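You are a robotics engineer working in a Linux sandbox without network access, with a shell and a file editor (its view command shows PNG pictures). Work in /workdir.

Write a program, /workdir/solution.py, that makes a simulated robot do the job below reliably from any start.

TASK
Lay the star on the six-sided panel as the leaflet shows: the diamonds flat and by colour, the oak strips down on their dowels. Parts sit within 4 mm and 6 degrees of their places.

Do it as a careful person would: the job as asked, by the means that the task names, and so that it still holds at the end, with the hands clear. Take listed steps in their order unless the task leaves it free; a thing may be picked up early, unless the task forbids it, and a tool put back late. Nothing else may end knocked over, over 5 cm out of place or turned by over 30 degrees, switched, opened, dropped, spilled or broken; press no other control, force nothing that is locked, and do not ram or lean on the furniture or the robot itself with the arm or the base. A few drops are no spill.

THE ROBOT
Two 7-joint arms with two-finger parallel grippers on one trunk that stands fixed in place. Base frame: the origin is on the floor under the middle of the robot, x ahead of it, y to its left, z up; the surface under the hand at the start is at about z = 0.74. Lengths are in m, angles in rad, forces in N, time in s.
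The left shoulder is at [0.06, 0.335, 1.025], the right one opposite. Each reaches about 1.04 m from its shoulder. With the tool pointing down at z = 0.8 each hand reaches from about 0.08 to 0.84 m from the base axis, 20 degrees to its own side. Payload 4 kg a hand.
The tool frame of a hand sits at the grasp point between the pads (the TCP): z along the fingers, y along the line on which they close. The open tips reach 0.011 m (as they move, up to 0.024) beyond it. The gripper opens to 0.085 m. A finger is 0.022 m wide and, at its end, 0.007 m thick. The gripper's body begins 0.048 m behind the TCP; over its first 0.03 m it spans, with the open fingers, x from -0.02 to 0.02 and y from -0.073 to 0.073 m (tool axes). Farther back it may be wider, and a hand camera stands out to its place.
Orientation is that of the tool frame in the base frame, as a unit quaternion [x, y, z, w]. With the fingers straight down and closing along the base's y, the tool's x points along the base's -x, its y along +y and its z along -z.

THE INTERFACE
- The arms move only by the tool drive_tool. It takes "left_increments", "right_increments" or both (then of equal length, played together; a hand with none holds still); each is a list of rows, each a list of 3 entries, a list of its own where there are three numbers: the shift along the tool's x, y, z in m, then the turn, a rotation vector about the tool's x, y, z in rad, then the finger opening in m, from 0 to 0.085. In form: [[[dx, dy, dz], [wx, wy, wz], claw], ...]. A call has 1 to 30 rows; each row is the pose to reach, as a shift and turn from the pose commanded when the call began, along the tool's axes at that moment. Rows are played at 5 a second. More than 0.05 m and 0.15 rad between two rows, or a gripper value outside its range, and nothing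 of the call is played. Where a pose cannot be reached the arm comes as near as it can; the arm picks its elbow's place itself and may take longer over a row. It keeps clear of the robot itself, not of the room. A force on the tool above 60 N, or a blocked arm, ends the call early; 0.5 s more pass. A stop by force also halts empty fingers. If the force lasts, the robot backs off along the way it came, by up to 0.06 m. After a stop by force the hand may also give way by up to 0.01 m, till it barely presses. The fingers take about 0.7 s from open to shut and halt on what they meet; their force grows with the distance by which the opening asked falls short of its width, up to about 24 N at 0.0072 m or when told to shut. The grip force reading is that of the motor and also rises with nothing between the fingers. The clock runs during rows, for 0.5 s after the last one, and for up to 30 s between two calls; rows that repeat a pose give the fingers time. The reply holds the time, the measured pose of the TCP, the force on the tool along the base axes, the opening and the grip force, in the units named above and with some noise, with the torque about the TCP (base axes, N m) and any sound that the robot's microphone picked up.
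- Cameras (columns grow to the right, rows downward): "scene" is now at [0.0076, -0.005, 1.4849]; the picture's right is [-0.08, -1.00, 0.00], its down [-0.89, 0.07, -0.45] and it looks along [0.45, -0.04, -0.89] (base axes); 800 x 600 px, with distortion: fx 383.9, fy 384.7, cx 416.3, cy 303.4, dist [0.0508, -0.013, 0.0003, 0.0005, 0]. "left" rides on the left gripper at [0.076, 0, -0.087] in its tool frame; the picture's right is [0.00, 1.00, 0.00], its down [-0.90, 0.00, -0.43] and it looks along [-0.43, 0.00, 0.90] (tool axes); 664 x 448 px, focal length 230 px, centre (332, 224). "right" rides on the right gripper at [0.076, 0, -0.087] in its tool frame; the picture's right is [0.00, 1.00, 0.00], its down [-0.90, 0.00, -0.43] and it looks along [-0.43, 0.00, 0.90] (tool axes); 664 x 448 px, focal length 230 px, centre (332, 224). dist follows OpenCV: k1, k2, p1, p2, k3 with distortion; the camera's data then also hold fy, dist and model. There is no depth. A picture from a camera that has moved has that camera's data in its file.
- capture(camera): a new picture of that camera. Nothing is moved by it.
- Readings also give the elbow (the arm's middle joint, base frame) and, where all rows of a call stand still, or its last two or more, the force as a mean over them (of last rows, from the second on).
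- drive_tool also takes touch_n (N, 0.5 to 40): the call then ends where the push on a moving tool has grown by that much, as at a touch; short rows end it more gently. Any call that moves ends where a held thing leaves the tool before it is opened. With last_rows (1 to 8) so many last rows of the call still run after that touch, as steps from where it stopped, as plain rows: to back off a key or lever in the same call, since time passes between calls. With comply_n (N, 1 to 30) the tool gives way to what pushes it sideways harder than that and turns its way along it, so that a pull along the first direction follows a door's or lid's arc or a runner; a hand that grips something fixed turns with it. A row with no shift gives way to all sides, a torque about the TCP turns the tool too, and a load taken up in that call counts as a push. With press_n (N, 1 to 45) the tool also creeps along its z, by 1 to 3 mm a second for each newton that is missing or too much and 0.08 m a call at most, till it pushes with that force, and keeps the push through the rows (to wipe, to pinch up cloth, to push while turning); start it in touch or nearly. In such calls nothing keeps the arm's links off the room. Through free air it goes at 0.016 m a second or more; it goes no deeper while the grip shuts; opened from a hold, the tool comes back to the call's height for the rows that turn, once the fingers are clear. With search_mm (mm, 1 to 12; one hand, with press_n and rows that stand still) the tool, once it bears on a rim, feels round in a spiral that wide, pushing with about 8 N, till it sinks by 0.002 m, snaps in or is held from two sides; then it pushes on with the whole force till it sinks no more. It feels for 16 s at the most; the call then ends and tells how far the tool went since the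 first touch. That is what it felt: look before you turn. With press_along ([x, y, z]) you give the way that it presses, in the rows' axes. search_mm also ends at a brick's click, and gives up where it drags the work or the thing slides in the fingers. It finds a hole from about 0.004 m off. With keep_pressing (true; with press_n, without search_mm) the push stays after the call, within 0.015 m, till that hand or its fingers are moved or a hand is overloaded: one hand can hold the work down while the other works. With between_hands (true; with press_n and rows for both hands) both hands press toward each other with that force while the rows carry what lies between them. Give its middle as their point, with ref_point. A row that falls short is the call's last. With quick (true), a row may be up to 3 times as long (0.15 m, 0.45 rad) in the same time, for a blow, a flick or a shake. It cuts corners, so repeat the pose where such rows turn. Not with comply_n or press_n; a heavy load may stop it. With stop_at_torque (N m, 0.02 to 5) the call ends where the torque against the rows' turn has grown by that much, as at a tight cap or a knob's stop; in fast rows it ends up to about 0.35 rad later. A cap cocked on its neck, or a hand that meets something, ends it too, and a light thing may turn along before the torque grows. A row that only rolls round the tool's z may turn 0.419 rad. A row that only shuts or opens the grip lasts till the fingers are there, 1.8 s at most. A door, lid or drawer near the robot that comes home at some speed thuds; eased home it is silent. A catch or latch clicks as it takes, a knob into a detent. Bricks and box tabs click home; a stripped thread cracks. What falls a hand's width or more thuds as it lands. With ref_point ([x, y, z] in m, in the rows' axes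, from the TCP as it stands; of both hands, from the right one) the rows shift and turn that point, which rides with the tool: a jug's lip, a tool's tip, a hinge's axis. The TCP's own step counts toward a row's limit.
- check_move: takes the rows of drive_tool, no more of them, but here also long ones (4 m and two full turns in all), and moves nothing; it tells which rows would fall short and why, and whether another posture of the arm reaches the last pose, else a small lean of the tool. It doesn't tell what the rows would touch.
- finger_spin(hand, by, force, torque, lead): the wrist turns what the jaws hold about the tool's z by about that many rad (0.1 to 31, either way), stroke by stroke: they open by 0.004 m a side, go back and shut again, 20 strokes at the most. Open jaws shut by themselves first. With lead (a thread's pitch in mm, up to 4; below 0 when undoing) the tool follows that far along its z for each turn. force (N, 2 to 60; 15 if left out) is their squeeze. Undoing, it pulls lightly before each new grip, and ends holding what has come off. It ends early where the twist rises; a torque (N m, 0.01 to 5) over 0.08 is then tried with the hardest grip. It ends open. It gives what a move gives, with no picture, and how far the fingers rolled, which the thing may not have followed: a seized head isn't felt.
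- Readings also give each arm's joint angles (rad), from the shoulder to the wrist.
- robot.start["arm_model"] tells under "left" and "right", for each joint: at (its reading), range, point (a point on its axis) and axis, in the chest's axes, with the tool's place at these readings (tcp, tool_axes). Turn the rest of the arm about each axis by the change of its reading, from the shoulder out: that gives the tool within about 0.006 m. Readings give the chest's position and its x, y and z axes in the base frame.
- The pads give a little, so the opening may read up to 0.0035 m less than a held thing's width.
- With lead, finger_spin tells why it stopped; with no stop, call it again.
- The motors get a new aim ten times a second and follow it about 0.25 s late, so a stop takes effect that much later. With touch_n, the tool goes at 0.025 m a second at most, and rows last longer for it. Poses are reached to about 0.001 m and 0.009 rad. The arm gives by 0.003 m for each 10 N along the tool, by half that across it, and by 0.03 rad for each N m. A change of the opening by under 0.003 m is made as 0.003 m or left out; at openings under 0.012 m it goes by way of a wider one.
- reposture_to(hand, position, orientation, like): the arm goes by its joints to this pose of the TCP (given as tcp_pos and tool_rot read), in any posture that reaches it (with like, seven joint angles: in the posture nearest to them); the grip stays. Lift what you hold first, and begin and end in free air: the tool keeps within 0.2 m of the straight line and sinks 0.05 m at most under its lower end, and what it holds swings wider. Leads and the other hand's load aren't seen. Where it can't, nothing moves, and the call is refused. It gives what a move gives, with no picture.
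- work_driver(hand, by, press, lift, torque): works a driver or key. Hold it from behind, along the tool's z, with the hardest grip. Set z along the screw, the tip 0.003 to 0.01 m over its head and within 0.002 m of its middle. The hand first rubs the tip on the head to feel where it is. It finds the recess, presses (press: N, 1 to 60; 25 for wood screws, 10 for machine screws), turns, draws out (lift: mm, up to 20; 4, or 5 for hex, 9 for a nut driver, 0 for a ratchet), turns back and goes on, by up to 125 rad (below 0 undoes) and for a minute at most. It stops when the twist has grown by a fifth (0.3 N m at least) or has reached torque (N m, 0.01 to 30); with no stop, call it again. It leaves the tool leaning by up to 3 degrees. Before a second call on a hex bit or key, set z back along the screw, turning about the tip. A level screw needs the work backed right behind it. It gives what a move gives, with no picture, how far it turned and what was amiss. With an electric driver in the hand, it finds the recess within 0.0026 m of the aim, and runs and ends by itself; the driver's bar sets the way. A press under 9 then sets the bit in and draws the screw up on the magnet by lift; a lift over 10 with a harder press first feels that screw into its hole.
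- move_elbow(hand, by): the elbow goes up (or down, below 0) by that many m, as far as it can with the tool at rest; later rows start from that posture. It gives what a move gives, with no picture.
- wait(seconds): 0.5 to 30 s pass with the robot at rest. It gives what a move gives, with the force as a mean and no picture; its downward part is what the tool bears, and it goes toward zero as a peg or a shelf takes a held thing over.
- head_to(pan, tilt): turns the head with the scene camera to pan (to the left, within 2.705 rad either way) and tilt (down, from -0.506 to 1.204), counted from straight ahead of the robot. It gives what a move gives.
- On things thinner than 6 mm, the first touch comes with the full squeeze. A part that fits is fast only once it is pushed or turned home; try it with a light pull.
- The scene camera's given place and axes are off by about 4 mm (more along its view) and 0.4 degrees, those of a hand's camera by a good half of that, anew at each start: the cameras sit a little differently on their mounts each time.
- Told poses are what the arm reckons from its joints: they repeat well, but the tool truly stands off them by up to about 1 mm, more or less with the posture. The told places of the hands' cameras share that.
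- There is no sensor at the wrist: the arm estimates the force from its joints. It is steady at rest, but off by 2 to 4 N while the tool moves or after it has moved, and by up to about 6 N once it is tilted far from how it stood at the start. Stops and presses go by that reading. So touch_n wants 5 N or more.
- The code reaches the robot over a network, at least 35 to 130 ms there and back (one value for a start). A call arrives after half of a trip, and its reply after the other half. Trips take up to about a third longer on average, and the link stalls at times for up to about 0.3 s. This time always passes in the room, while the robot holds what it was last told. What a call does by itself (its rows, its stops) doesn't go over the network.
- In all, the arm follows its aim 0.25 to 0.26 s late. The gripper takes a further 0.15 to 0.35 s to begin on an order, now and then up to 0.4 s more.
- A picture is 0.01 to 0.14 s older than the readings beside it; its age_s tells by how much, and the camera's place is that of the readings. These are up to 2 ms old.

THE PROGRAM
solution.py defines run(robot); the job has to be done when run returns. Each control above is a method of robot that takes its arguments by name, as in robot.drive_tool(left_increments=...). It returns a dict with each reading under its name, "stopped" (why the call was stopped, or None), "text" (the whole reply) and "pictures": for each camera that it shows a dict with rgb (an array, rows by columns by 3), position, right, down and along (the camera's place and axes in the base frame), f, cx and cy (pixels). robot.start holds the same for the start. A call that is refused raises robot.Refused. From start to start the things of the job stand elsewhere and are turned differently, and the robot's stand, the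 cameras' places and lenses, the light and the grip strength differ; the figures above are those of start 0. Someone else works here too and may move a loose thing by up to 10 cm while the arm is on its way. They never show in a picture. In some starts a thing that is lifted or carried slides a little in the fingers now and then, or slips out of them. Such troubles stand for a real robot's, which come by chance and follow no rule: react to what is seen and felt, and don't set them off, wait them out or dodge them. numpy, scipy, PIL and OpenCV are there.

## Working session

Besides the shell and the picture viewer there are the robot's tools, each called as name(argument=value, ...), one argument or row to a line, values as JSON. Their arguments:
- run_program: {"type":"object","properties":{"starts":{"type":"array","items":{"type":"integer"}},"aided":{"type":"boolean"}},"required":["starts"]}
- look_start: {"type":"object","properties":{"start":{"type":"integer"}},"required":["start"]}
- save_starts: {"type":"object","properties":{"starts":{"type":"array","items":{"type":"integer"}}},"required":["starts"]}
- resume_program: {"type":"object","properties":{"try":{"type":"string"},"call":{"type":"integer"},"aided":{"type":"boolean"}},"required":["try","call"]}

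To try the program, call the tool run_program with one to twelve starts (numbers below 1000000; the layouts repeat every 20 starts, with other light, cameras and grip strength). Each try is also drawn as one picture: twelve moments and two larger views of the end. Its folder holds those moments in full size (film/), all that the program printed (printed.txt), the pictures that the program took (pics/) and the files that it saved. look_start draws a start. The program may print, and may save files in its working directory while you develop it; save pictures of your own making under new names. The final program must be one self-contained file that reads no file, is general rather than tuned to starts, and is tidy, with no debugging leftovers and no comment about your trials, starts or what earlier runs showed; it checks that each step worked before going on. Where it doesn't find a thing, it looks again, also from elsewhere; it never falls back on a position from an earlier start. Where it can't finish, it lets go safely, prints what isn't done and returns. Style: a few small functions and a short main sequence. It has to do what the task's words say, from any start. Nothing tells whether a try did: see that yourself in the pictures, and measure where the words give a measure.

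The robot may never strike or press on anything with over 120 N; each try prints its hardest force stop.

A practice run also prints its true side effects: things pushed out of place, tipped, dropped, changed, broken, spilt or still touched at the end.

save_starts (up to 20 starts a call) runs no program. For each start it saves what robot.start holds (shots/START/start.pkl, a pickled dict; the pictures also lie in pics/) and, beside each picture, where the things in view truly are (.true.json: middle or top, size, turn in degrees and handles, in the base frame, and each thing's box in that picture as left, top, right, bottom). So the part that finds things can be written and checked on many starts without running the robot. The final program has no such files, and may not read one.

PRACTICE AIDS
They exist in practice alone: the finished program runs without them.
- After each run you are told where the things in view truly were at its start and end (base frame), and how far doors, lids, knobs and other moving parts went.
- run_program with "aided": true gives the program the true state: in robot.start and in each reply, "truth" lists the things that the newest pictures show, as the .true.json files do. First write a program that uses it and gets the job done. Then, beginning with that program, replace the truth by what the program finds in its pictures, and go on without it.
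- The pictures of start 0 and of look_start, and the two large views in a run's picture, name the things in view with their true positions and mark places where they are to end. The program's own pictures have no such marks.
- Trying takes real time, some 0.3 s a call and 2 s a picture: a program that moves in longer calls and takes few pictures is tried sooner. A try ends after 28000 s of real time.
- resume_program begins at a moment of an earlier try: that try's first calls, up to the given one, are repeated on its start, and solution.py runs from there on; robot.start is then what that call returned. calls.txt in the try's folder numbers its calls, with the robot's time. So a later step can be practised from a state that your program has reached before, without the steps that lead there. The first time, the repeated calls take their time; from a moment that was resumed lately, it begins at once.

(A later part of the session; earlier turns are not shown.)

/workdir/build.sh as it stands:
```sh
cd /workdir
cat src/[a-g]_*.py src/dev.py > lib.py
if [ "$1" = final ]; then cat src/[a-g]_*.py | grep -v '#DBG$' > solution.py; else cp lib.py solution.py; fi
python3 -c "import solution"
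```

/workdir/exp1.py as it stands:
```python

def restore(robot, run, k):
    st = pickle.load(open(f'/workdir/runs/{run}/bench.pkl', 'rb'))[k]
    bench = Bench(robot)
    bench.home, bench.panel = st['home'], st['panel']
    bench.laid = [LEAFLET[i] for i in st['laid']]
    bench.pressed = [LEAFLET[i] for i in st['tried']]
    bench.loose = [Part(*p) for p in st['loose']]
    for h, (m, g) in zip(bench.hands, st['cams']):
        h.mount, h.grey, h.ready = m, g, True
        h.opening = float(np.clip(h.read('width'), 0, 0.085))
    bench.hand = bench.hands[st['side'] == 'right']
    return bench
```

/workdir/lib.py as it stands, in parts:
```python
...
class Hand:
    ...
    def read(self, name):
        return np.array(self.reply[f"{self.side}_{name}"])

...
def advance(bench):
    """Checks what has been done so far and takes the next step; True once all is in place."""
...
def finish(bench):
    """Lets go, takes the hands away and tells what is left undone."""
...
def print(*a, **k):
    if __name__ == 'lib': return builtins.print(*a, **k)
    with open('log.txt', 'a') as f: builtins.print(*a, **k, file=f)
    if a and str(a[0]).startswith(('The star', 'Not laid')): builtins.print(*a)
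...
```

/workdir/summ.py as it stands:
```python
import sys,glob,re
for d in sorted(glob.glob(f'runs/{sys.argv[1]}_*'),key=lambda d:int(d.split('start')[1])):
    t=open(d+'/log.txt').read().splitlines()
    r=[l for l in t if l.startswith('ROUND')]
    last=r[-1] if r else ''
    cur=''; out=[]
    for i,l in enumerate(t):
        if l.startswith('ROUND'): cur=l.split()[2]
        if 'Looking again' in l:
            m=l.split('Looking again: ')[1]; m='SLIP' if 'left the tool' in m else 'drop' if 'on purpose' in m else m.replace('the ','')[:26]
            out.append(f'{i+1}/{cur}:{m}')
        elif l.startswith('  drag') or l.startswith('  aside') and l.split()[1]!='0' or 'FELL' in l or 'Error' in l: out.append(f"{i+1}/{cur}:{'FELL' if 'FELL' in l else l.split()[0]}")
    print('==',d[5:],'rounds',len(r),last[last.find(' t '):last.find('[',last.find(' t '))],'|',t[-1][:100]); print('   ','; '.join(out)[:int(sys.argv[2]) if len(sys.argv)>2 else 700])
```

```bash
cd /workdir && cat src/a_geom.py src/b_vision.py src/c_parts.py src/d_hand.py src/dev.py
```

```text
"""Lays the star top of the plant stand, step by step as its leaflet shows."""
from collections import Counter
from contextlib import suppress
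from dataclasses import dataclass
from itertools import product

import cv2
import numpy as np
from scipy.spatial.transform import Rotation

inv, norm = np.linalg.inv, np.linalg.norm


# ---------------------------------------------------------------- geometry (metres, degrees, 4 x 4 poses)

def frame(x=0.0, y=0.0, z=0.0, rx=0.0, ry=0.0, rz=0.0):
    """The pose with this shift and this rotation vector."""
    pose = np.eye(4)
    pose[:3, :3] = cv2.Rodrigues(np.radians([rx, ry, rz]))[0]
    pose[:3, 3] = x, y, z
    return pose


def numbers(pose):
    """The six numbers from which frame() builds this pose."""
    return np.r_[pose[:3, 3], Rotation.from_matrix(pose[:3, :3]).as_rotvec(degrees=True)]


def apply(pose, points):
    return np.asarray(points) @ pose[:3, :3].T + pose[:3, 3]


def yaw_of(pose):
    return np.degrees(np.arctan2(pose[1, 0], pose[0, 0]))


def tilt_of(pose):
    return np.degrees(np.arccos(np.clip(pose[2, 2], -1, 1)))


def levelled(pose, most=0.0):
    """The pose with its tilt cut down to at most so much."""
    axis = np.cross(pose[:3, 2], [0, 0, 1])
    turn = axis / (norm(axis) + 1e-9) * max(tilt_of(pose) - most, 0)
    return frame(*pose[:3, 3], *turn) @ frame(*-pose[:3, 3]) @ pose


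def apart(a, b):
    """The level distance between two poses."""
    return norm(a[:2, 3] - b[:2, 3])


def ramp(value, low, high):
    return np.clip((value - low) / (high - low), 0, 1)


class Prism:
    """A convex upright solid, with sample points along its edges."""

    def __init__(self, outline, low, high):
        self.outline = np.array(outline, float)
        n = len(outline)
        top, foot = np.c_[outline, np.full(n, high)], np.c_[outline, np.full(n, low)]
        sides = np.cross(np.roll(top, -1, 0) - top, [0, 0, 1])
        self.corners = np.r_[top, foot]
        self.normals = np.r_[sides / norm(sides, axis=1)[:, None], [[0, 0, 1], [0, 0, -1]]]
        self.offsets = (self.corners @ self.normals.T).max(0)
        points, along, faces = [], [], []
        for i in range(n):
            j = (i + 1) % n
            for a, b, pair in (top[i], top[j], (i, n)), (foot[i], foot[j], (i, n + 1)), (top[j], foot[j], (i, j)):
                count = int(np.sqrt(norm(b - a)) * 70)
                points += list(np.linspace(a, b, count + 2)[1:-1])
                along += [(b - a) / norm(b - a)] * count
                faces += [pair] * count
        self.points, self.along, self.faces = np.array(points), np.array(along), np.array(faces)
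        self.on_rim = self.faces[:, 1] == n
        self.rim = self.points[self.on_rim]

    def distance(self, pose, points):
        """How far each point lies outside the solid (below 0: inside)."""
        return (apply(inv(pose), points) @ self.normals.T - self.offsets).max(-1)

    def hides(self, pose, eye, points, margin):
        """Which points the solid, grown by the margin, hides from the eye."""
        back = inv(pose)
        start = apply(back, eye)
        rate = (apply(back, points) - start) @ self.normals.T + 1e-12
        reach = (self.offsets + margin - self.normals @ start) / rate
        return np.where(rate < 0, reach, 0).max(1) < np.where(rate > 0, reach, 1).min(1).clip(None, 1)


def box(x, ys, low, high):
    return Prism([(-x, min(ys)), (x, min(ys)), (x, max(ys)), (-x, max(ys))], low, high)


# ---------------------------------------------------------------- the kit and the gripper

THICK = 0.016
BROAD = 0.0408      # a diamond's width from side to side
DOWEL_HEIGHT = 0.008
PANEL = Prism([apply(frame(rz=30 + 60 * k), [0.1147, 0, 0])[:2] for k in range(6)], -0.012, 0)
DIAMOND = Prism([(0.0353, 0.0204), (-0.0118, 0.0204), (-0.0353, -0.0204), (0.0118, -0.0204)], -THICK / 2, THICK / 2)
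ON_EDGE = Prism([(0.0353, 0.008), (-0.0118, 0.008), (-0.0118, -0.008), (0.0353, -0.008)], 0, BROAD / 2)    # its top then
STRIP = Prism([(0.057, 0.008), (-0.057, 0.008), (-0.0478, -0.008), (0.0478, -0.008)], -THICK / 2, THICK / 2)
DOWN = frame(ry=180)
CAMERA_PLACE = 0.076, 0, -0.087
ARM, WRIST = 0.726, 0.33    # from the shoulder to the wrist with the elbow a little bent, and on to the pads
POSTURE = [-0.3, 0.4, -0.4, 1.7, 0.2, 1.1, 2.0]    # joint angles with the elbow up and the wrist free to turn


def shape_of(kind):
    return {"panel": PANEL, "oak": STRIP}.get(kind, DIAMOND)


def tip_reach(width):
    """How far the fingertips reach beyond the tool's centre at this opening."""
    return np.interp(width, [0.02, 0.041, 0.06, 0.085], [0.024, 0.023, 0.0195, 0.011])


def fingers(width):
    """The two fingers as boxes in the tool's frame."""
    tip = tip_reach(width)
    tiers = (0.011, 0.0075, tip), (0.013, 0.014, tip - 0.02), (0.02, 0.035, tip - 0.04)
    return [box(x, (s * width / 2, s * (width / 2 + thick)), -0.06, end) for x, thick, end in tiers for s in (1, -1)]


PALM = box(0.02, (-0.075, 0.075), -0.1, -0.045)


# ---------------------------------------------------------------- seeing

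class View:
    """A picture with its camera. The mount corrects the camera's told place; the tool's fingers hide part of it."""

    def __init__(self, picture, mount=np.eye(4), grey=(1, 1, 1), tool=None, width=0.0):
        self.told = frame(*picture["position"])
        axes = np.c_[picture["right"], picture["down"], picture["along"]]
        self.told[:3, :3] = Rotation.from_matrix(axes).as_matrix()
        self.pose, self.grey = self.told @ mount, np.array(grey, np.float32)
        self.focal = np.array([picture["f"], picture.get("fy", picture["f"])])
        self.centre = np.array([picture["cx"], picture["cy"]]) - 0.5
        self.radial = picture.get("dist", [0, 0])[:2]
        self.image = cv2.GaussianBlur(picture["rgb"].astype(np.float32), (0, 0), 0.6)
        self.tool = tool
        self.hiders = [] if tool is None else [(solid, tool, 0.001) for solid in [PALM, *fingers(width)]]

    def pixels(self, local):
        flat = local[..., :2] / np.maximum(local[..., 2:], 0.01)
        r2 = np.minimum((flat ** 2).sum(-1, keepdims=True), 3)
        return flat * (1 + self.radial[0] * r2 + self.radial[1] * r2 ** 2) * self.focal + self.centre

    def project(self, points):
        return self.pixels(apply(inv(self.pose), points))

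    def sample(self, uv):
        uv = np.array(uv, np.float32, ndmin=3)
        return cv2.remap(self.image, uv[..., 0], uv[..., 1], cv2.INTER_LINEAR, borderMode=cv2.BORDER_REPLICATE)

    def sees(self, points, hiders=()):
        uv = self.project(points)
        seen = ((uv > 4) & (uv < np.array(self.image.shape[1::-1]) - 5)).all(1)
        for solid, pose, margin in [*self.hiders, *hiders]:
            seen[seen] = ~solid.hides(pose, self.pose[:3, 3], points[seen], margin)
        return seen

    def colours(self, points, hiders=()):
        """The colours of those points that can be seen."""
        return self.sample(self.project(points))[0][self.sees(points, hiders)]


def likeness(rgb, grey, kind):
    """How well colours fit a kind of part, from 0 to 1, given the camera's grey."""
    red, green, blue = np.moveaxis(np.log(rgb / grey + 3), -1, 0)
    redder, yellower = red - green, green - blue
    burnt = ramp(rgb[..., 0], 245, 252)    # where red is at the end of its range, things are redder than they look
    teal, orange = ramp(-redder, 0.25, 0.45), ramp(redder - 0.6 * yellower, 0.1, 0.16)
    if kind == "cream":
        pale = np.maximum(ramp(yellower, 0.08, 0.13), ramp(rgb[..., 1], 235, 250))
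        return pale * ramp(-yellower - 0.06 * burnt, -0.33, -0.27) * ramp(-redder, -0.17, -0.12) * (1 - teal)
    if kind == "oak":
        return ramp(np.maximum(redder, 0.7 * yellower * burnt) + yellower, 0.6, 0.74) * (1 - orange)
    if kind == "orange":
        return np.maximum(orange, 0.65 * burnt * (0.235 < yellower) * (yellower < 0.4))
    return {"teal": teal, "blue": ramp(-yellower, 0.08, 0.17) * (1 - teal), "panel": ramp(rgb.max(-1), 60, 150)}[kind]


def spot(view, kinds, centre, half, hiders=(), cell=0.002, on_edge=False):
    """Rough poses of things whose tops lie in a level square: (score, kind, pose), best first."""
    ticks = np.arange(-half, half, cell)
    grid = np.stack(np.meshgrid(ticks, ticks, 0.0, indexing="ij"), -1)[:, :, 0] + centre
    seen = view.sees(grid.reshape(-1, 3), hiders).reshape(grid.shape[:2])
    rgb = view.sample(view.project(grid))
    down, right = np.gradient(np.log(rgb + 30), axis=(0, 1))
    edges = ((down + 1j * right) ** 2).sum(-1)
    edges = edges / (abs(edges) + 0.003) * cv2.erode(seen.astype(np.uint8), None)
    layers = [cv2.GaussianBlur(part.astype(np.float32), (0, 0), 0.8) for part in (edges.real, edges.imag)]
    found = []
    for kind in kinds:
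        shape = ON_EDGE if on_edge else shape_of(kind)
        colour = (likeness(rgb, view.grey, kind) * seen).astype(np.float32)
        yaws = np.arange(-18, 18) * {PANEL: 60, ON_EDGE: 360}.get(shape, 180) / 36
        scores = np.array([match_outline(layers, colour, shape, yaw, cell) for yaw in yaws])
        best = scores.max(0)
        for i, j in np.argwhere((best > 0.15) & (best == cv2.dilate(best, np.ones((11, 11))))):
            top = frame(*grid[i, j], rz=yaws[scores[:, i, j].argmax()])
            found.append((best[i, j], kind, top @ frame(z=-shape.corners[0, 2], rx=90 * on_edge)))
    return sorted(found, key=lambda item: -item[0])


def match_outline(layers, colour, shape, yaw, cell):
    """At every cell, how well the top face, turned so, meets edges along its rim and its colour within."""
    turn = frame(rz=yaw)
    radius = int(norm(shape.outline, axis=1).max() / cell) + 2
    cells = np.rint(apply(turn, shape.rim)[:, :2] / cell).astype(int) + radius
    along = apply(turn, shape.along[shape.on_rim])
    wanted = np.zeros((2 * radius + 1,) * 2, complex)
    np.add.at(wanted, tuple(cells.T), -(along[:, 0] + 1j * along[:, 1]) ** 2 / len(cells))
    face = cv2.fillConvexPoly(np.zeros(wanted.shape, np.float32), cv2.convexHull(cells[:, ::-1].astype(np.int32)), 1)
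    real, imaginary, inside = (cv2.filter2D(layer, -1, kernel, borderType=cv2.BORDER_CONSTANT) for layer, kernel in
                               zip([*layers, colour], (wanted.real, wanted.imag, face / face.sum())))
    return (real + imaginary) * inside


def match_edges(view, shape, seen_as, reach, hiders):
    """For a shape posed in the camera's frame: its edge points in sight, their normals in the picture,
    the picture's edges within reach of them, and how clear these are."""
    eye = inv(seen_as)[:3, 3]
    breadth = (shape.normals @ eye - shape.offsets) / (eye @ eye) * view.focal[0] * THICK
    keep = (breadth[shape.faces] > 1.5).any(1)
    keep[keep] = view.sees(apply(view.pose @ seen_as, shape.points[keep]), hiders)
    points = shape.points[keep]
    if len(points) == 0:
        return points, points[:, :2], points[:, :2], points[:, 0]
    uv = view.pixels(apply(seen_as, points))
    along = view.pixels(apply(seen_as, points + 0.001 * shape.along[keep])) - uv
    along /= norm(along, axis=1)[:, None] + 1e-9
    across = along[:, ::-1] * [-1, 1]
    steps = np.arange(-reach - 1, reach + 1.01, 0.5)
    line = uv[:, None] + steps[:, None] * across[:, None]
    profile = sum(view.sample(line + k * along[:, None]) for k in (-1.3, 0, 1.3)) / 3
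    slope = norm(profile[:, 2:] - profile[:, :-2], axis=2) / (profile[:, 1:-1].max(2) + 60)
    before, mid, after = slope[:, :-2], slope[:, 1:-1], slope[:, 2:]
    peaks = np.where((mid >= before) & (mid > after), np.minimum(mid, 0.08 + 0.1 * mid), 0)
    peaks *= np.exp(-(steps[2:-2] / reach) ** 2)
    at = np.arange(len(points)), peaks.argmax(1)
    shift = steps[2:-2][at[1]] + 0.25 * ((before - after) / (before - 2 * mid + after - 1e-9))[at].clip(-1, 1)
    return points, across, uv + shift[:, None] * across, ramp(mid[at], 0.015, 0.05) * (peaks[at] > 0)


def fit_edges(sights, spread, reaches):
    """Finds the unknowns that lay shapes' edges on those in the pictures, and how well each edge point then fits.

    A sight is (view, shape, a function from the unknowns to the shape's pose in the camera's frame, hiders).
    The spread says how far each unknown is expected to lie from 0; the reaches are search widths in pixels."""
    spread = np.array(spread, float)
    x = np.zeros(len(spread))

    def misses(values):
        return np.concatenate([((view.pixels(apply(model(values), points)) - edge) * across).sum(1)
                               for (view, _, model, _), (points, across, edge, _) in zip(sights, matches)])

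    for reach in reaches:
        matches = [match_edges(view, shape, model(x), reach, hiders) for view, shape, model, hiders in sights]
        clear, miss = np.concatenate([match[3] for match in matches]), misses(x)
        slopes = np.array([(misses(x + 0.01 * step) - miss) / 0.01 for step in np.diag(spread)])
        change = np.zeros(len(x))
        for scale in reach / np.array([2, 4, 5, 5]):
            weighted = slopes * clear / (1 + ((miss + change @ slopes) / scale) ** 2) / (reach / 2) ** 2
            change = np.linalg.solve(weighted @ slopes.T + np.eye(len(x)), -weighted @ miss - x / spread)
        x = x + change * spread
    return x, clear * np.exp(-(misses(x) / 0.9) ** 2)


def fit_pose(views, shape, guess, spread, hiders=(), reaches=(6, 4, 2.5, 2)):
    sights = [(view, shape, lambda x, seen=inv(view.pose) @ guess: seen @ frame(*x), hiders) for view in views]
    x, fits = fit_edges(sights, spread, reaches)
    return guess @ frame(*x), fits


# ---------------------------------------------------------------- telling how a part lies

@dataclass(eq=False)
class Part:
    kind: str
    pose: np.ndarray
    echoes: tuple = ()      # other poses in which the same thing was spotted

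    @property
    def shape(self):
        return shape_of(self.kind)

    @property
    def width(self):
        return THICK if self.kind == "oak" or self.roll % 180 else BROAD

    @property
    def height(self):
        return BROAD if self.kind != "oak" and self.roll % 180 else THICK

    @property
    def roll(self):
        """The quarter turns about its x, which runs along a side, that bring the face now on top to +z."""
        return max((0, 90, 180, -90), key=lambda angle: (self.pose @ frame(rx=angle))[2, 2])

    @property
    def upright(self):
        return self.pose @ frame(rx=self.roll)

    @property
    def twins(self):
        """The poses that amount to the same."""
        return [self.pose] if self.kind == "oak" else [self.pose, self.pose @ frame(rz=180)]

    def count_near(self, poses):
        return sum(apart(self.pose, pose) < 0.025 for pose in poses)


def merit(fits):
    return (fits - 0.35).sum()


def best_fit(views, shape, guesses, spread, hiders, reaches=(8, 5, 3, 2)):
    """The pose and the fits of the best edge fit from several guesses."""
    trials = [fit_pose(views, shape, guess, spread, hiders, reaches) for guess in guesses]
    return max(trials, key=lambda trial: merit(trial[1]))


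def has_edges(views, part, hiders=()):
    """Whether every view shows the part's edges where they should be."""
    fits = [fit_pose([view], part.shape, part.pose, np.full(6, 1e-4), hiders, (2,))[1] for view in views]
    print('   edges', part.kind, [(len(f), round(float(f.sum() / max(len(f), 1)), 2)) for f in fits], end='')  #DBG
    return all(fit.sum() >= 0.35 * len(fit) for fit in fits) and sum(map(np.sum, fits)) > 20


def shows(views, part, hiders):
    """Whether the part is really there, by its edges and by the colour of its upper face, glare apart."""
    face = apply(part.upright, (part.shape if part.height == THICK else ON_EDGE).rim * [0.5, 0.6, 1])
    colours = [(view.colours(face, hiders), view.grey) for view in views]
    like = np.concatenate([likeness(rgb[(rgb.max(1) < 250) | (part.kind == "cream")], grey, part.kind) for rgb, grey in colours])
    sharp = has_edges(views, part, hiders)  #DBG
    print(' colour', len(like), round(float(like.sum() / max(len(like), 1)), 2))  #DBG
    return sharp and like.sum() >= 0.2 * len(like)  #DBG
    return has_edges(views, part, hiders) and like.sum() >= 0.2 * len(like)


def hole_marks(view, pose):
    """For each hole of a strip that should be in sight, how uneven the wood is there."""
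    sight = apply(inv(pose), view.pose[:3, 3])
    patch = np.array([[(x, y, -THICK / 2) for x in np.linspace(-0.008, 0.008, 17)] for y in (-0.002, 0, 0.002)])
    for hole in apply(pose, [patch - [0.03, 0, 0], patch + [0.03, 0, 0]]):
        if -sight[2] > 0.2 * norm(sight) and view.sees(hole.reshape(-1, 3)).all():
            shade = np.log(view.sample(view.project(hole)).mean(-1) + 10)
            yield np.std(shade - np.linspace(shade[:, 0], shade[:, -1], 17).T)


def search_pose(views, part, hiders):
    """Fits a part spotted in the first view, from ever more guesses until its edges agree with all views."""
    starts, dice = [part.pose, *part.echoes], np.random.default_rng(0)
    turns = [frame(rx=angle) for angle in ((0, 90, 180, -90) if part.kind == "oak" else (0, 0))]
    spread = np.array([0.003, 0.003, 0.003, 18, 10 if part.kind == "oak" else 18, 5])
    pose = part.pose
    for attempt in range(6 + 5 * len(starts)):
        start, scatter = starts[attempt % len(starts)], 1.3 * (attempt > 0)
        ray = start[:3, 3] - views[0].pose[:3, 3]
        wide = [frame(*ray / ray[2] * rise) @ start @ frame(*dice.normal(0, scatter, 6) * spread) @ turn
                for rise in np.linspace(-0.009, 0.027, 5) for turn in turns]
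        found = best_fit(views, part.shape, wide, 1.3 * spread, hiders, (14, 10, 7, 5, 3, 2))[0]
        for _ in range(3):
            near = [found @ frame(*dice.normal(0, 0.5, 6) * spread) @ turn for turn in turns]
            found = best_fit(views, part.shape, [found, *near], spread, hiders)[0]
        pose, fits = best_fit(views, part.shape, [pose, found], spread, hiders, (3, 2))
        if fits.sum() > 0.75 * len(fits):
            break
    return pose, fits


def measure(views, part, hiders):
    """The exact pose of a part spotted in the first view, or None. A strip's -z is the face with the holes."""
    pose, fits = search_pose(views, part, hiders)

    def aptness(side):
        marks = [mark for view in views for mark in hole_marks(view, side.pose) if part.kind == "oak"]
        print('   holes', np.array(marks) * 100) if marks else 0  #DBG
        holes = sum(mark - (0.15 if side.roll == 180 else 0.04) for mark in marks)
        return holes + side.upright[2, 2] + 0.001 * side.pose[2, 2]

    flip = frame(ry=180) if part.kind == "oak" else frame(rz=60) @ frame(rx=180)    # it has the same outline either way
    found = max(Part(part.kind, pose), Part(part.kind, pose @ flip), key=aptness)
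    print('  measure', part.kind, mm(found.upright), 'roll', found.roll, 'fit', round(fits.sum() / max(len(fits), 1), 2))  #DBG
    return found.pose if fits.sum() > 0.5 * len(fits) and shows(views, found, hiders) else None


# ---------------------------------------------------------------- moving

class Trouble(Exception):
    """A step did not work; the job looks again and retries."""


class Hand:
    def __init__(self, robot, side):
        self.robot, self.side, self.reply = robot, side, robot.start
        self.sign = 1 if side == "left" else -1
        self.shoulder = np.array([0.06, self.sign * 0.335, 1.025])
        self.opening, self.mount, self.grey = 0.085, np.eye(4), np.ones(3)
        self.ready = False      # whether its camera has been calibrated
        self.cramped = True     # whether the arm may be in a posture that hinders it
        self.held = None        # the part between the fingers, posed in the tool's frame

    def read(self, name):
        return np.array(self.reply[f"{self.side}_{name}"])

    @property
    def pose(self):
        pose = frame(*self.read("tcp_pos"))
        pose[:3, :3] = Rotation.from_quat(self.read("tool_rot")).as_matrix()
        return pose

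    def heading(self, pose):
        """The way the camera faces, counted within the wrist's one turn of travel."""
        return self.sign * ((self.sign * yaw_of(pose @ DOWN) + 60) % 360 - 60)

    def strain(self, pose):
        """How ill the pose suits the wrist, whose travel is shorter far out on the hand's own side."""
        turned = self.sign * self.heading(pose)
        spare = min(turned + 36 - 135 * max(self.sign * pose[1, 3] - 0.22, 0), 277 - turned)
        return abs(turned - 80) / 200 + max(20 - spare, 0) / 10 + 20 * (spare < 0)

    def lean(self, pose):
        """The turn towards the shoulder that the tool needs for the arm to reach this far."""
        inward = self.shoulder - apply(pose, [0, 0, 0.02])
        far, axis = norm(inward), np.cross(inward, pose[:3, 2])
        cosines = -pose[:3, 2] @ inward / far, (far ** 2 + WRIST ** 2 - ARM ** 2) / (2 * far * WRIST)
        angle, allowed = np.degrees(np.arccos(np.clip(cosines, -1, 1)))
        return max(angle - allowed, 0) * axis / (norm(axis) + 1e-9)

    def reachable(self, pose):
        pads = apply(pose, [0, 0, 0.02])
        return frame(*pads, *self.lean(pose)) @ frame(*-pads) @ pose

    def path(self, goals, step):
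        """Poses along straight lines through the goals, never turning through the wrist's stop."""
        def unwrapped(pose):
            heading = self.heading(pose)
            return np.r_[pose[:3, 3], numbers(frame(rz=-heading) @ pose @ DOWN)[3:], heading]

        corners, poses = [unwrapped(pose) for pose in (self.pose, *map(self.reachable, goals))], []
        for start, end in zip(corners, corners[1:]):
            way = end - start
            count = int(max(norm(way[:3]) / step, (norm(way[3:6]) + abs(way[6])) / 7.5)) + 1
            poses += [frame(*p[:3], rz=p[6]) @ frame(0, 0, 0, *p[3:6]) @ DOWN
                      for p in np.linspace(start, end, count + 1)[1:]]
        return poses

    def move(self, *goals, step=0.04, dwell=1, **options):
        """Drives through the goals, leaning where they are far; False if the hand was stopped or fell short."""
        origin, poses = self.pose, self.path(goals, step)
        poses += poses[-1:] * dwell
        for chunk in np.array_split(np.array(poses), (len(poses) + 22) // 23):
            rows = [numbers(inv(origin) @ pose) for pose in chunk]
            rows = [[row[:3].tolist(), np.radians(row[3:]).tolist(), float(self.opening)] for row in rows]
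            self.reply = self.robot.drive_tool(**{f"{self.side}_increments": rows}, **options)
            origin = chunk[-1]
            left_over = numbers(inv(self.pose) @ origin)
            if self.reply["stopped"] or norm(left_over[:3]) > 0.008 or norm(left_over[3:]) > 3:
                log_short(self, origin, options)  #DBG
                return False
        return True

    def grip(self, opening):
        self.opening = opening
        self.move(self.pose, dwell=4)

    def holds(self):
        return self.opening == 0 and self.read("width") > 0.008

    def look(self):
        """A view from the hand's camera, placed by the tool so that both share the arm's error."""
        picture = self.robot.capture(camera=self.side)["pictures"][self.side]
        picture = dict(picture, position=apply(self.pose, CAMERA_PLACE))
        keep(picture, self)  #DBG
        return View(picture, self.mount, self.grey, self.pose, float(self.read("width")))


import pickle, time
np.set_printoptions(precision=2, suppress=True, linewidth=190)
KEPT, BENCH = [], []
import builtins, sys
def print(*a, **k):
    if __name__ == 'lib': return builtins.print(*a, **k)
    with open('log.txt', 'a') as f: builtins.print(*a, **k, file=f)
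    if a and str(a[0]).startswith(('The star', 'Not laid')): builtins.print(*a)
def mm(T): return numbers(T) * [1e3, 1e3, 1e3, 1, 1, 1]
def keep(picture, hand):
    KEPT.append(({k: v for k, v in picture.items() if k != 'rgb'}, hand.mount, hand.grey, hand.pose, float(hand.read('width')), hand.side))
    print('  view', len(KEPT) - 1, hand.side, hand.reply['time_s'])
    pickle.dump(KEPT, open('views.pkl', 'wb'))
def log_short(hand, goal, options):
    why = hand.reply['stopped'] or 'FELL SHORT'
    if 'as much as was asked' not in why and not (why == 'FELL SHORT' and ('press_n' in options or 'withdraw' in (sys._getframe(2).f_code.co_name, sys._getframe(3).f_code.co_name))):
        print('   SHORT', hand.side, hand.reply['time_s'], mm(hand.pose @ DOWN), mm(inv(hand.pose) @ goal), hand.read('wrist_force'), hand.read('joint angles'), hand.read('width'), why[:100])
def log_round(bench):
    place = bench.next_place()
    print('ROUND place', LEAFLET.index(place), place.kind, 'laid', len(bench.laid), 'loose', len(bench.loose), 'missing', bench.missing(), 't', bench.hand.reply['time_s'], 'cpu', round(time.process_time()), bench.hand.read('joint angles'))
    BENCH.append(dict(view=len(KEPT), home=bench.home, panel=bench.panel, laid=[LEAFLET.index(p) for p in bench.laid], tried=[LEAFLET.index(p) for p in bench.pressed],
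                      loose=[(p.kind, p.pose) for p in bench.loose], side=bench.hand.side, cams=[(h.mount, h.grey) for h in bench.hands]))
    pickle.dump(BENCH, open('bench.pkl', 'wb'))
```

```bash
cd /workdir && ls runs | tail -15; cat exp4.py; sh build.sh; cat > exp5.py <<'EOF'


def run(robot):
    bench = restore(robot, '029_start63', 29)
    while bench.setbacks < 25:
        bench.setbacks += 1
        try:
            if advance(bench):
                break
        except (Trouble, robot.Refused) as trouble:
            print(f"Looking again: {trouble}")
    finish(bench)
EOF
cat lib.py exp1.py exp5.py > solution.py; python3 -c "import solution"; sed -n 636,648p runs/029_start63/calls.txt | cut -c1-200
```

```text
028_start528
028_start538
028_start545
028_start549
028_start554
029_start31
029_start39
029_start549
029_start63
029_start66
029_start67
029_start68
029_start70
029_start72
029_start75

# practice only: drop carried parts on purpose
_move, _dice, _plan = Hand.move, None, {}
def move(self, *goals, step=0.04, dwell=1, **options):
    global _dice
    _dice = _dice or np.random.default_rng(int(abs(self.robot.start['left_tcp_pos'][0]) * 1e5))
    caller = sys._getframe(1).f_code.co_name
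    if self.held and self.opening == 0 and caller == 'travel' and self.holds():
        poses = self.path(goals, step)
        near = [i for i, p in enumerate(poses) if apart(p, _plan['bench'].panel) < 0.15 and p[2, 3] > 0.81]
        if near and _dice.random() < (0.3 if len(poses) > 4 else 0.08):
            i = _dice.choice(near) if _dice.random() < 0.8 else _dice.integers(len(poses))
            _move(self, *poses[max(i - 2, 0):i + 1][:1], step=step, dwell=0) if i < 3 else _move(self, *poses[:i - 1][2::3], poses[i - 2], step=step, dwell=0)
            self.opening = min(float(self.read('width')) + 0.01, 0.085)
            _move(self, *poses[max(i - 1, 0):i + 2], step=step, dwell=1)
            print('DROPPED', self.held.kind, mm(self.pose @ DOWN), mm(inv(_plan['bench'].panel) @ poses[i] @ self.held.pose)[:3])
            self.opening = 0.0
            _move(self, self.pose, dwell=3)
            self.reply['stopped'] = 'dropped on purpose'
            return False
    return _move(self, *goals, step=step, dwell=dwell, **options)
Hand.move = move
_init = Bench.__init__
def init(self, robot): _init(self, robot); _plan['bench'] = self
Bench.__init__ = init
636 1328.2 s drive_tool
637 1330.6 s drive_tool
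638 1332.2 s drive_tool
639 1333.7 s drive_tool
640 1335.3 s drive_tool
641 1335.4 s capture
642 1337.1 s drive_tool
643 1337.2 s capture
644 1341.0 s drive_tool
645 1341.1 s capture
646 1344.5 s drive_tool
647 1346.4 s drive_tool
648 1346.5 s capture
```

resume_program(
  try="029_start63",
  call=643,
)

```text
start 63: the program ran to its end; ended at 1821 s after 232 calls; force stops 0; side effects: none; picture: runs/030_start63/film.png
truly, at the start (base frame, m): oak edge strip middle [0.666, -0.046, 0.757], turned -93.0 degrees; oak edge strip middle [0.667, 0.287, 0.757], turned -90.0 degrees; oak edge strip middle [0.717, -0.274, 0.754], turned 41.0 degrees; oak edge strip middle [0.716, 0.475, 0.748], turned 100.0 degrees; oak edge strip middle [0.622, -0.213, 0.757], turned -90.0 degrees; oak edge strip middle [0.622, 0.357, 0.757], turned -90.0 degrees; teal diamond middle [0.543, -0.141, 0.757], turned 6.0 degrees; orange diamond middle [0.423, 0.388, 0.757], turned -65.0 degrees; blue diamond middle [0.553, 0.51, 0.755], turned 20.0 degrees; teal diamond middle [0.415, -0.335, 0.757], turned -89.0 degrees; orange diamond middle [0.435, 0.267, 0.757], turned -4.0 degrees; blue diamond middle [0.54, -0.218, 0.757], turned 3.0 degrees; cream diamond middle [0.366, -0.087, 0.756], turned 113.0 degrees; cream diamond middle [0.401, -0.202, 0.757], turned 34.0 degrees; cream diamond middle [0.361, 0.496, 0.754], turned 61.0 degrees; cream diamond middle [0.54, 0.267, 0.757], turned 5.0 degrees
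truly, at the end (base frame, m): oak edge strip middle [0.446, 0.072, 0.769], turned 90.0 degrees; oak edge strip middle [0.583, 0.152, 0.769], turned -30.0 degrees; oak edge strip middle [0.491, 0.152, 0.769], turned 30.0 degrees; oak edge strip middle [0.584, -0.007, 0.769], turned -150.0 degrees; oak edge strip middle [0.492, -0.007, 0.769], turned 150.0 degrees; oak edge strip middle [0.629, 0.073, 0.769], turned -90.0 degrees; teal diamond middle [0.497, 0.073, 0.769], turned 1.0 degrees; orange diamond middle [0.559, 0.109, 0.769], turned -120.0 degrees; blue diamond middle [0.518, 0.109, 0.769], turned 120.0 degrees; teal diamond middle [0.58, 0.074, 0.769], turned -180.0 degrees; orange diamond middle [0.518, 0.037, 0.769], turned 60.0 degrees; blue diamond middle [0.559, 0.038, 0.769], turned -61.0 degrees; cream diamond middle [0.475, 0.109, 0.769], turned 60.0 degrees; cream diamond middle [0.6, 0.109, 0.769], turned 120.0 degrees; cream diamond middle [0.475, 0.036, 0.769], turned -59.0 degrees; cream diamond middle [0.538, 0.145, 0.769], turned 0.0 degrees
The star is laid.
```

```bash
cd /workdir && python3 summ.py 030 4000; ls runs/030_start63
```

```text
== 030_start63 rounds 10  t 1761.5 cpu 103  | The star is laid.
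    22/12:part is not where it was; 42/12:part is not where it was; 71/12:part is not where it was
bench.pkl
calls.txt
film
film.png
log.txt
pics
printed.txt
solution.py
views.pkl
```

View /workdir/runs/030_start63/film.png

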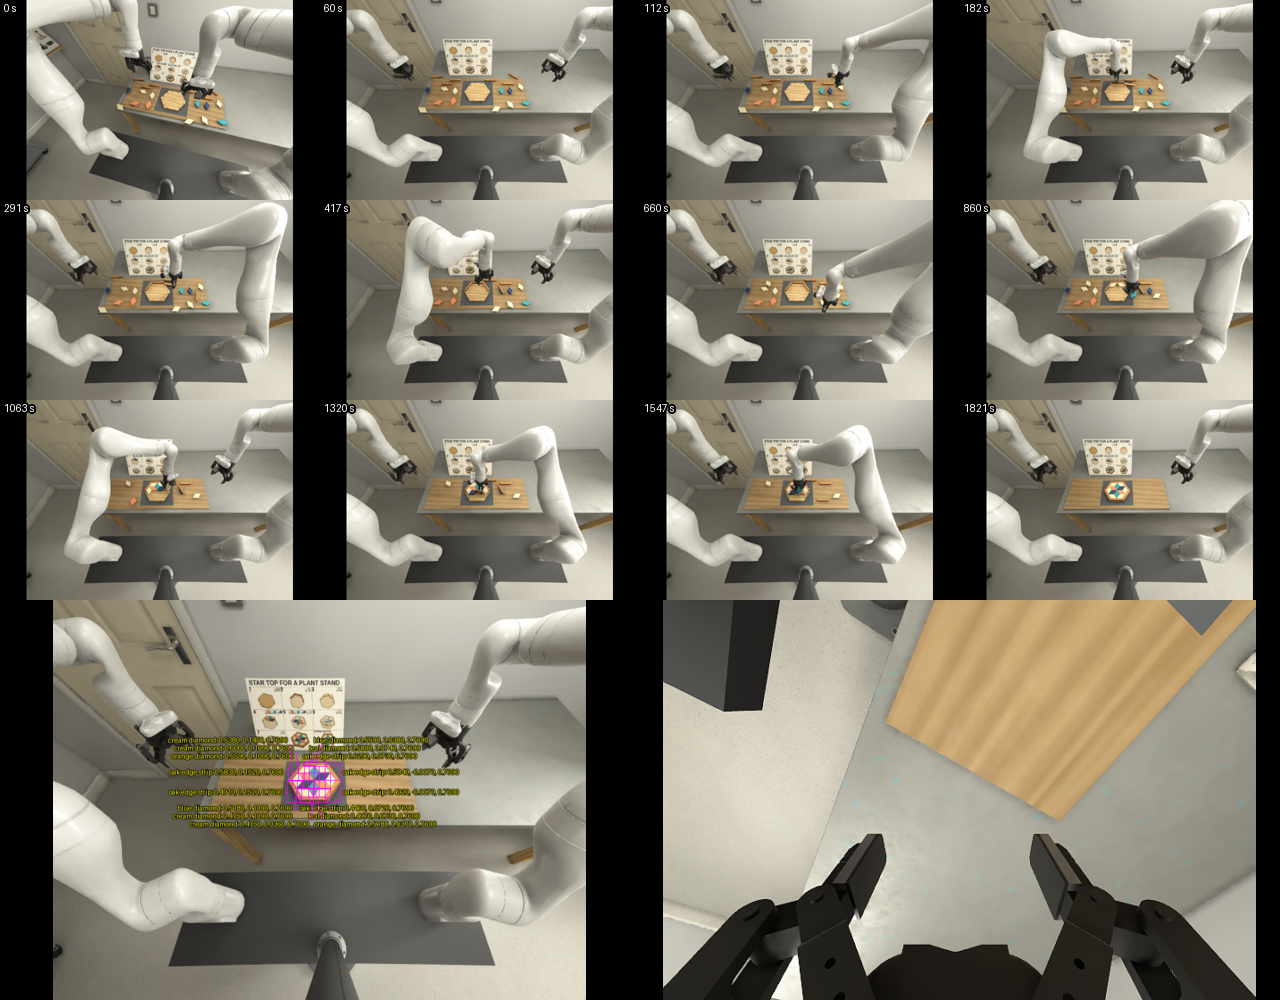

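```bash
cd /workdir && cp -r src old/src_030 && sh build.sh final && wc solution.py && grep -n "DBG\|print(\|mm(\|pickle\|open(" solution.py; awk '{ if (length($0) > 120) print FILENAME": "FNR": "length($0) }' solution.py; python3 -m pyflakes solution.py 2>&1 | head; ls shots | head -80 | tr '\n' ' '; ls pics | head -50; ls runs/028_start528/pics | head -8
```

```text
 1098  6854 53379 solution.py
1086:    print(f"Not laid: {dict(undone)}" if undone else "The star is laid.")
1097:            print(f"Looking again: {trouble}")
solution.py: 104: 121
solution.py: 339: 129
solution.py: 501: 121
solution.py: 515: 121
solution.py: 670: 122
solution.py: 711: 121
solution.py: 718: 124
solution.py: 739: 122
solution.py: 947: 123
solution.py: 1002: 124
python3.13: No module named pyflakes
0 1 10 11 12 13 14 15 16 17 18 19 2 3 31 4 5 500 501 502 503 504 505 506 507 508 509 510 511 512 513 514 515 516 517 518 519 520 521 522 523 524 525 526 527 528 529 530 531 532 533 534 535 536 537 538 539 540 541 542 543 544 545 546 547 548 549 550 551 552 553 554 555 556 557 558 6 7 8 9 a.png
b.png
cmp.png
cols.png
leaf0.png
o.png
s.png
sheet0.png
sheet1.png
sheet2.png
sheet3.png
sheet4.png
t8.png
000_left.json
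000_left.png
000_right.json
000_right.png
000_scene.json
000_scene.png
011_scene.json
011_scene.png
```

```bash
cd /workdir && python3 - <<'EOF'
import json, glob, cv2, numpy as np
print(open('shots/0/pics/000_scene.true.json').read()[:600])
tiles=[]
for d in sorted(glob.glob('runs/02[3-9]_start*')):
    f=sorted(glob.glob(d+'/pics/*_scene.png'))
    if len(f)<2: continue
    print(d, int(d.split('start')[1])%20, end=' | ')
EOF
```

```text
{"time_s": 0.0, "things": [{"name": "oak edge strip", "centre": [0.617, -0.293, 0.757], "size": [0.114, 0.016, 0.016], "yaw": -90.0, "tilt": 0, "foot_top_z": [0.749, 0.765], "box": [490, 201, 538, 214]}, {"name": "oak edge strip", "centre": [0.639, 0.114, 0.757], "size": [0.114, 0.016, 0.016], "yaw": -134.0, "tilt": 0, "foot_top_z": [0.749, 0.765], "box": [328, 196, 365, 226]}, {"name": "oak edge strip", "centre": [0.617, -0.433, 0.757], "size": [0.114, 0.016, 0.016], "yaw": -90.0, "tilt": 0, "foot_top_z": [0.749, 0.765], "box": [548, 198, 597, 210]}, {"name": "oak edge strip", "centre": [0.63
runs/023_start31 11 | runs/023_start33 13 | runs/023_start35 15 | runs/023_start38 18 | runs/023_start39 19 | runs/023_start41 1 | runs/023_start46 6 | runs/023_start49 9 | runs/024_start31 11 | runs/024_start33 13 | runs/024_start39 19 | runs/024_start41 1 | runs/024_start52 12 | runs/024_start54 14 | runs/024_start57 17 | runs/024_start60 0 | runs/024_start63 3 | runs/024_start65 5 | runs/028_start31 11 | runs/028_start509 9 | runs/028_start514 14 | runs/028_start516 16 | runs/028_start527 7 | runs/028_start528 8 | runs/028_start538 18 | runs/028_start545 5 | runs/028_start549 9 | runs/028_start554 14 | runs/029_start31 11 | runs/029_start39 19 | runs/029_start549 9 | runs/029_start63 3 | runs/029_start66 6 | runs/029_start67 7 | runs/029_start68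 8 | runs/029_start70 10 | runs/029_start72 12 | runs/029_start75 15 | 
```

View /workdir/pics/leaf0.png

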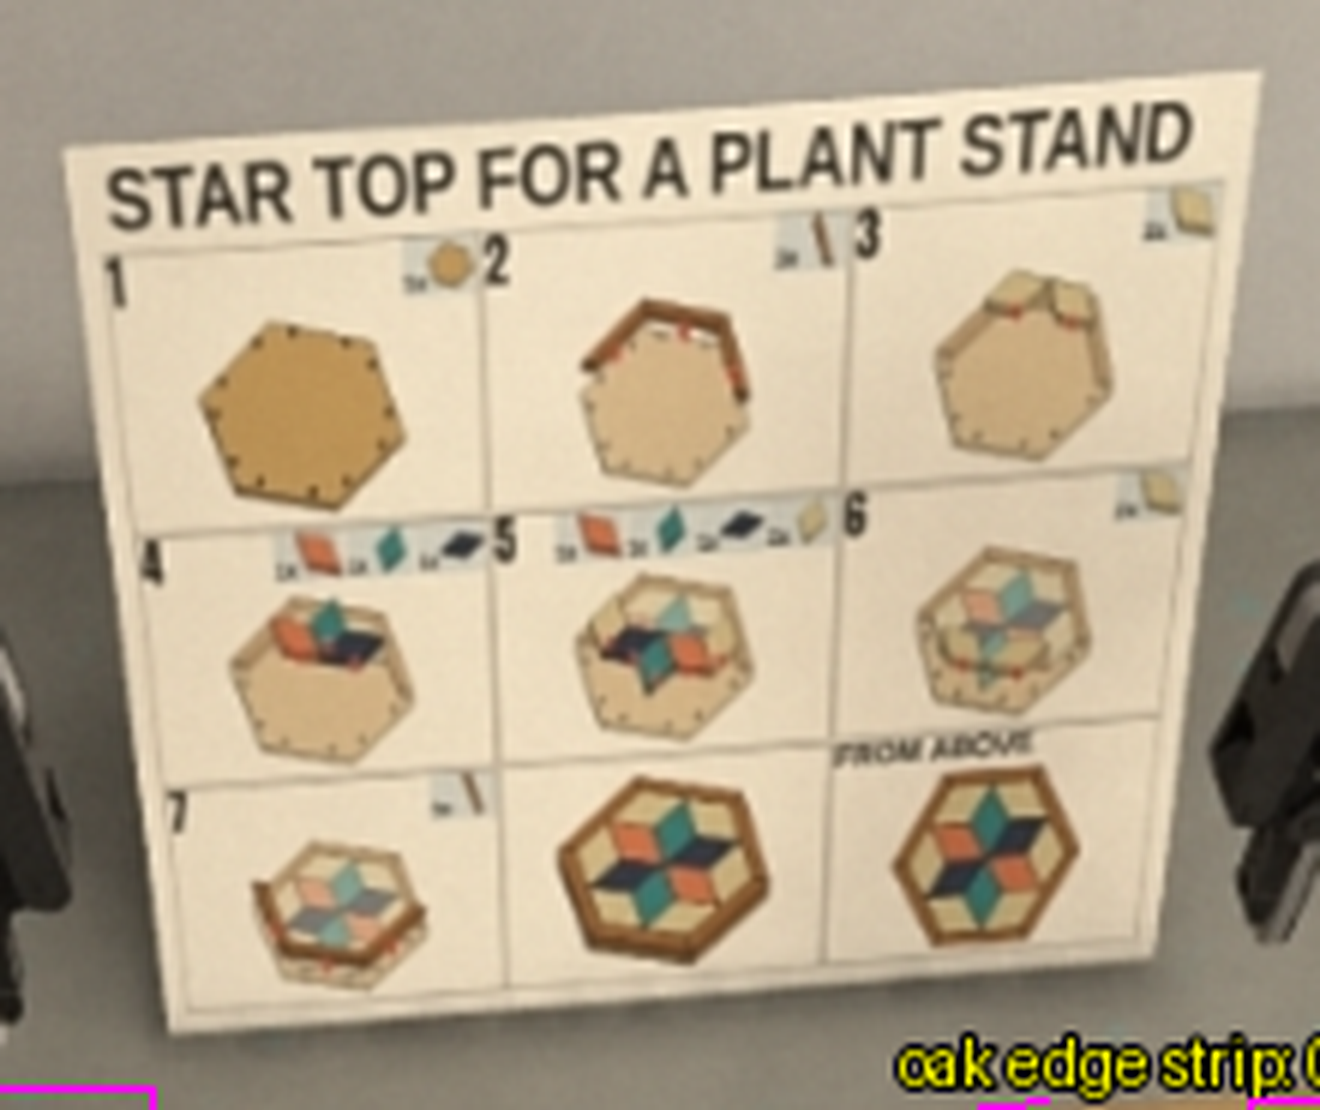

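```bash
cd /workdir && python3 - <<'EOF'
import json, glob, cv2, numpy as np
best={}
for d in sorted(glob.glob('runs/0[0-2]*_start*')):
    f=sorted(glob.glob(d+'/pics/*_scene.png'))
    if len(f)<2: continue
    best[int(d.split('start')[1].split('_')[0])%20]=(d,f[1])
print(sorted(best))
tiles=[]
for k in sorted(best):
    d,f=best[k]
    im=cv2.imread(f)
    t=im[80:230,250:560]
    t=cv2.resize(t,None,fx=1.55,fy=1.55,interpolation=cv2.INTER_CUBIC)
    cv2.putText(t,str(k),(5,25),0,0.9,(0,0,255),2)
    tiles.append(t)
while len(tiles)%4: tiles.append(tiles[0]*0)
cv2.imwrite('pics/leaves.png',np.vstack([np.hstack(tiles[i:i+4]) for i in range(0,len(tiles),4)]))
EOF
```

```text
[0, 1, 2, 3, 4, 5, 6, 7, 8, 9, 10, 11, 12, 13, 14, 15, 16, 17, 18, 19]
```

View /workdir/pics/leaves.png

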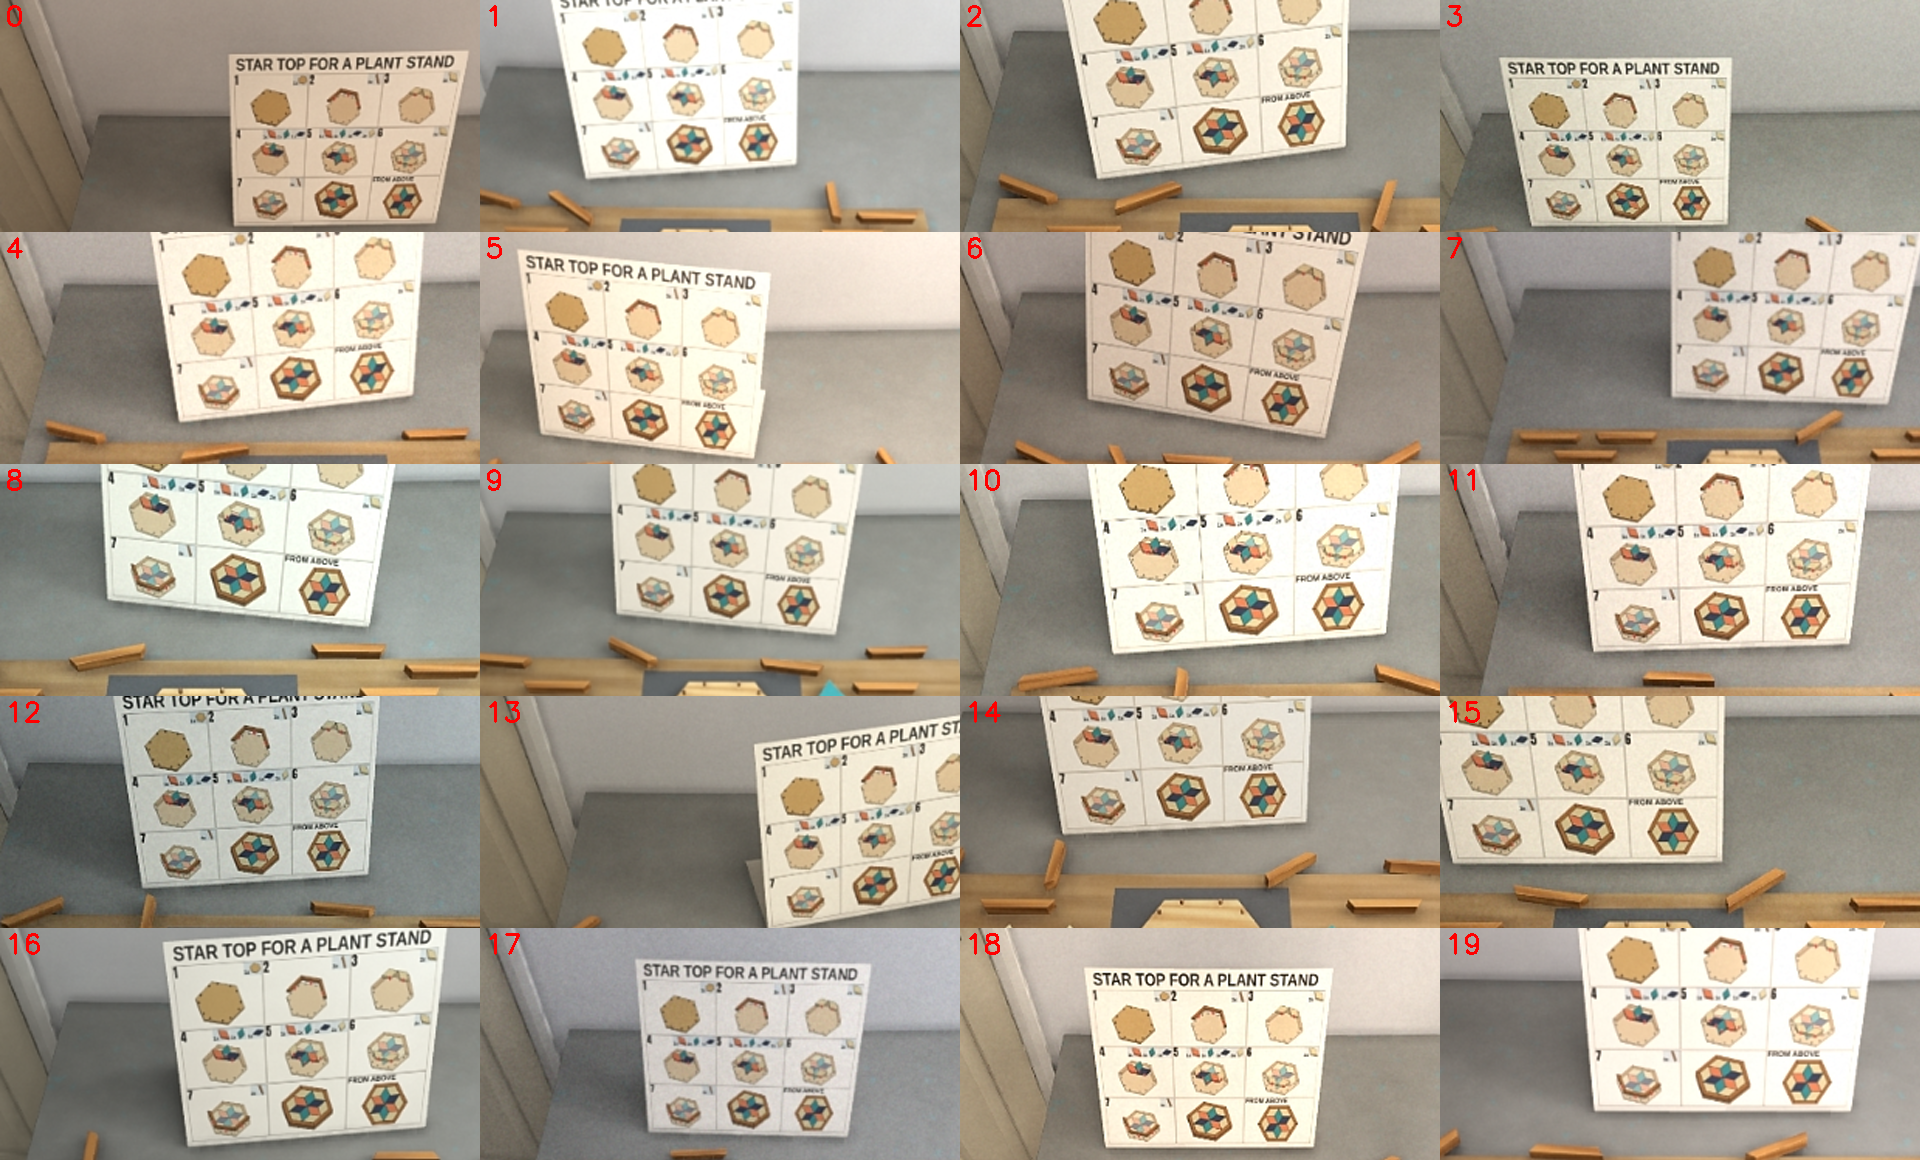

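```bash
cd /workdir && for n in 104 339 501 515 670 711 718 739 947 1002; do sed -n ${n}p solution.py; done; cat ed.py
```

```text
ON_EDGE = Prism([(0.0353, 0.008), (-0.0118, 0.008), (-0.0118, -0.008), (0.0353, -0.008)], 0, BROAD / 2)    # its top then
    like = np.concatenate([likeness(rgb[(rgb.max(1) < 250) | (part.kind == "cream")], grey, part.kind) for rgb, grey in colours])
DOWELS = np.array([apply(place.pose, [x, 0, -0.003]) for place in LEAFLET if place.kind == "oak" for x in (-0.03, 0.03)])
        self.visits = []                                # where the hands have gone for a part; what is still there waits
        sights = [(view, piece.shape, lambda x, seen=inv(view.pose) @ level, at=piece.pose: seen @ frame(*x) @ at, hiders)
    """Notes the parts that this view shows on the board or on edge and, of the kinds sought or missing, on the panel."""
    raised = [item for rise in (0.014, 0.023, 0.032) for item in spot(view, kinds, bench.panel[:3, 3] + [0, 0, rise], 0.17)]
    pose = best_fit(views, place.shape, [bench.panel @ place.pose @ frame(*shift) for shift in shifts], spread, hiders)[0]
    over = min((start @ frame(z=part.height / 2 + tip_reach(0.02), rz=turn) @ DOWN for turn in (90, -90)), key=hand.strain)
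    change = -0.4 if bench.setbacks % 4 == 3 else 0.05    # after repeated setbacks the other hand and its camera get a turn
def sub(path, old, new, count=1):
    s=open('/workdir/src/'+path).read()
    assert old in s, (path, old)
    open('/workdir/src/'+path,'w').write(s.replace(old,new,count))
```

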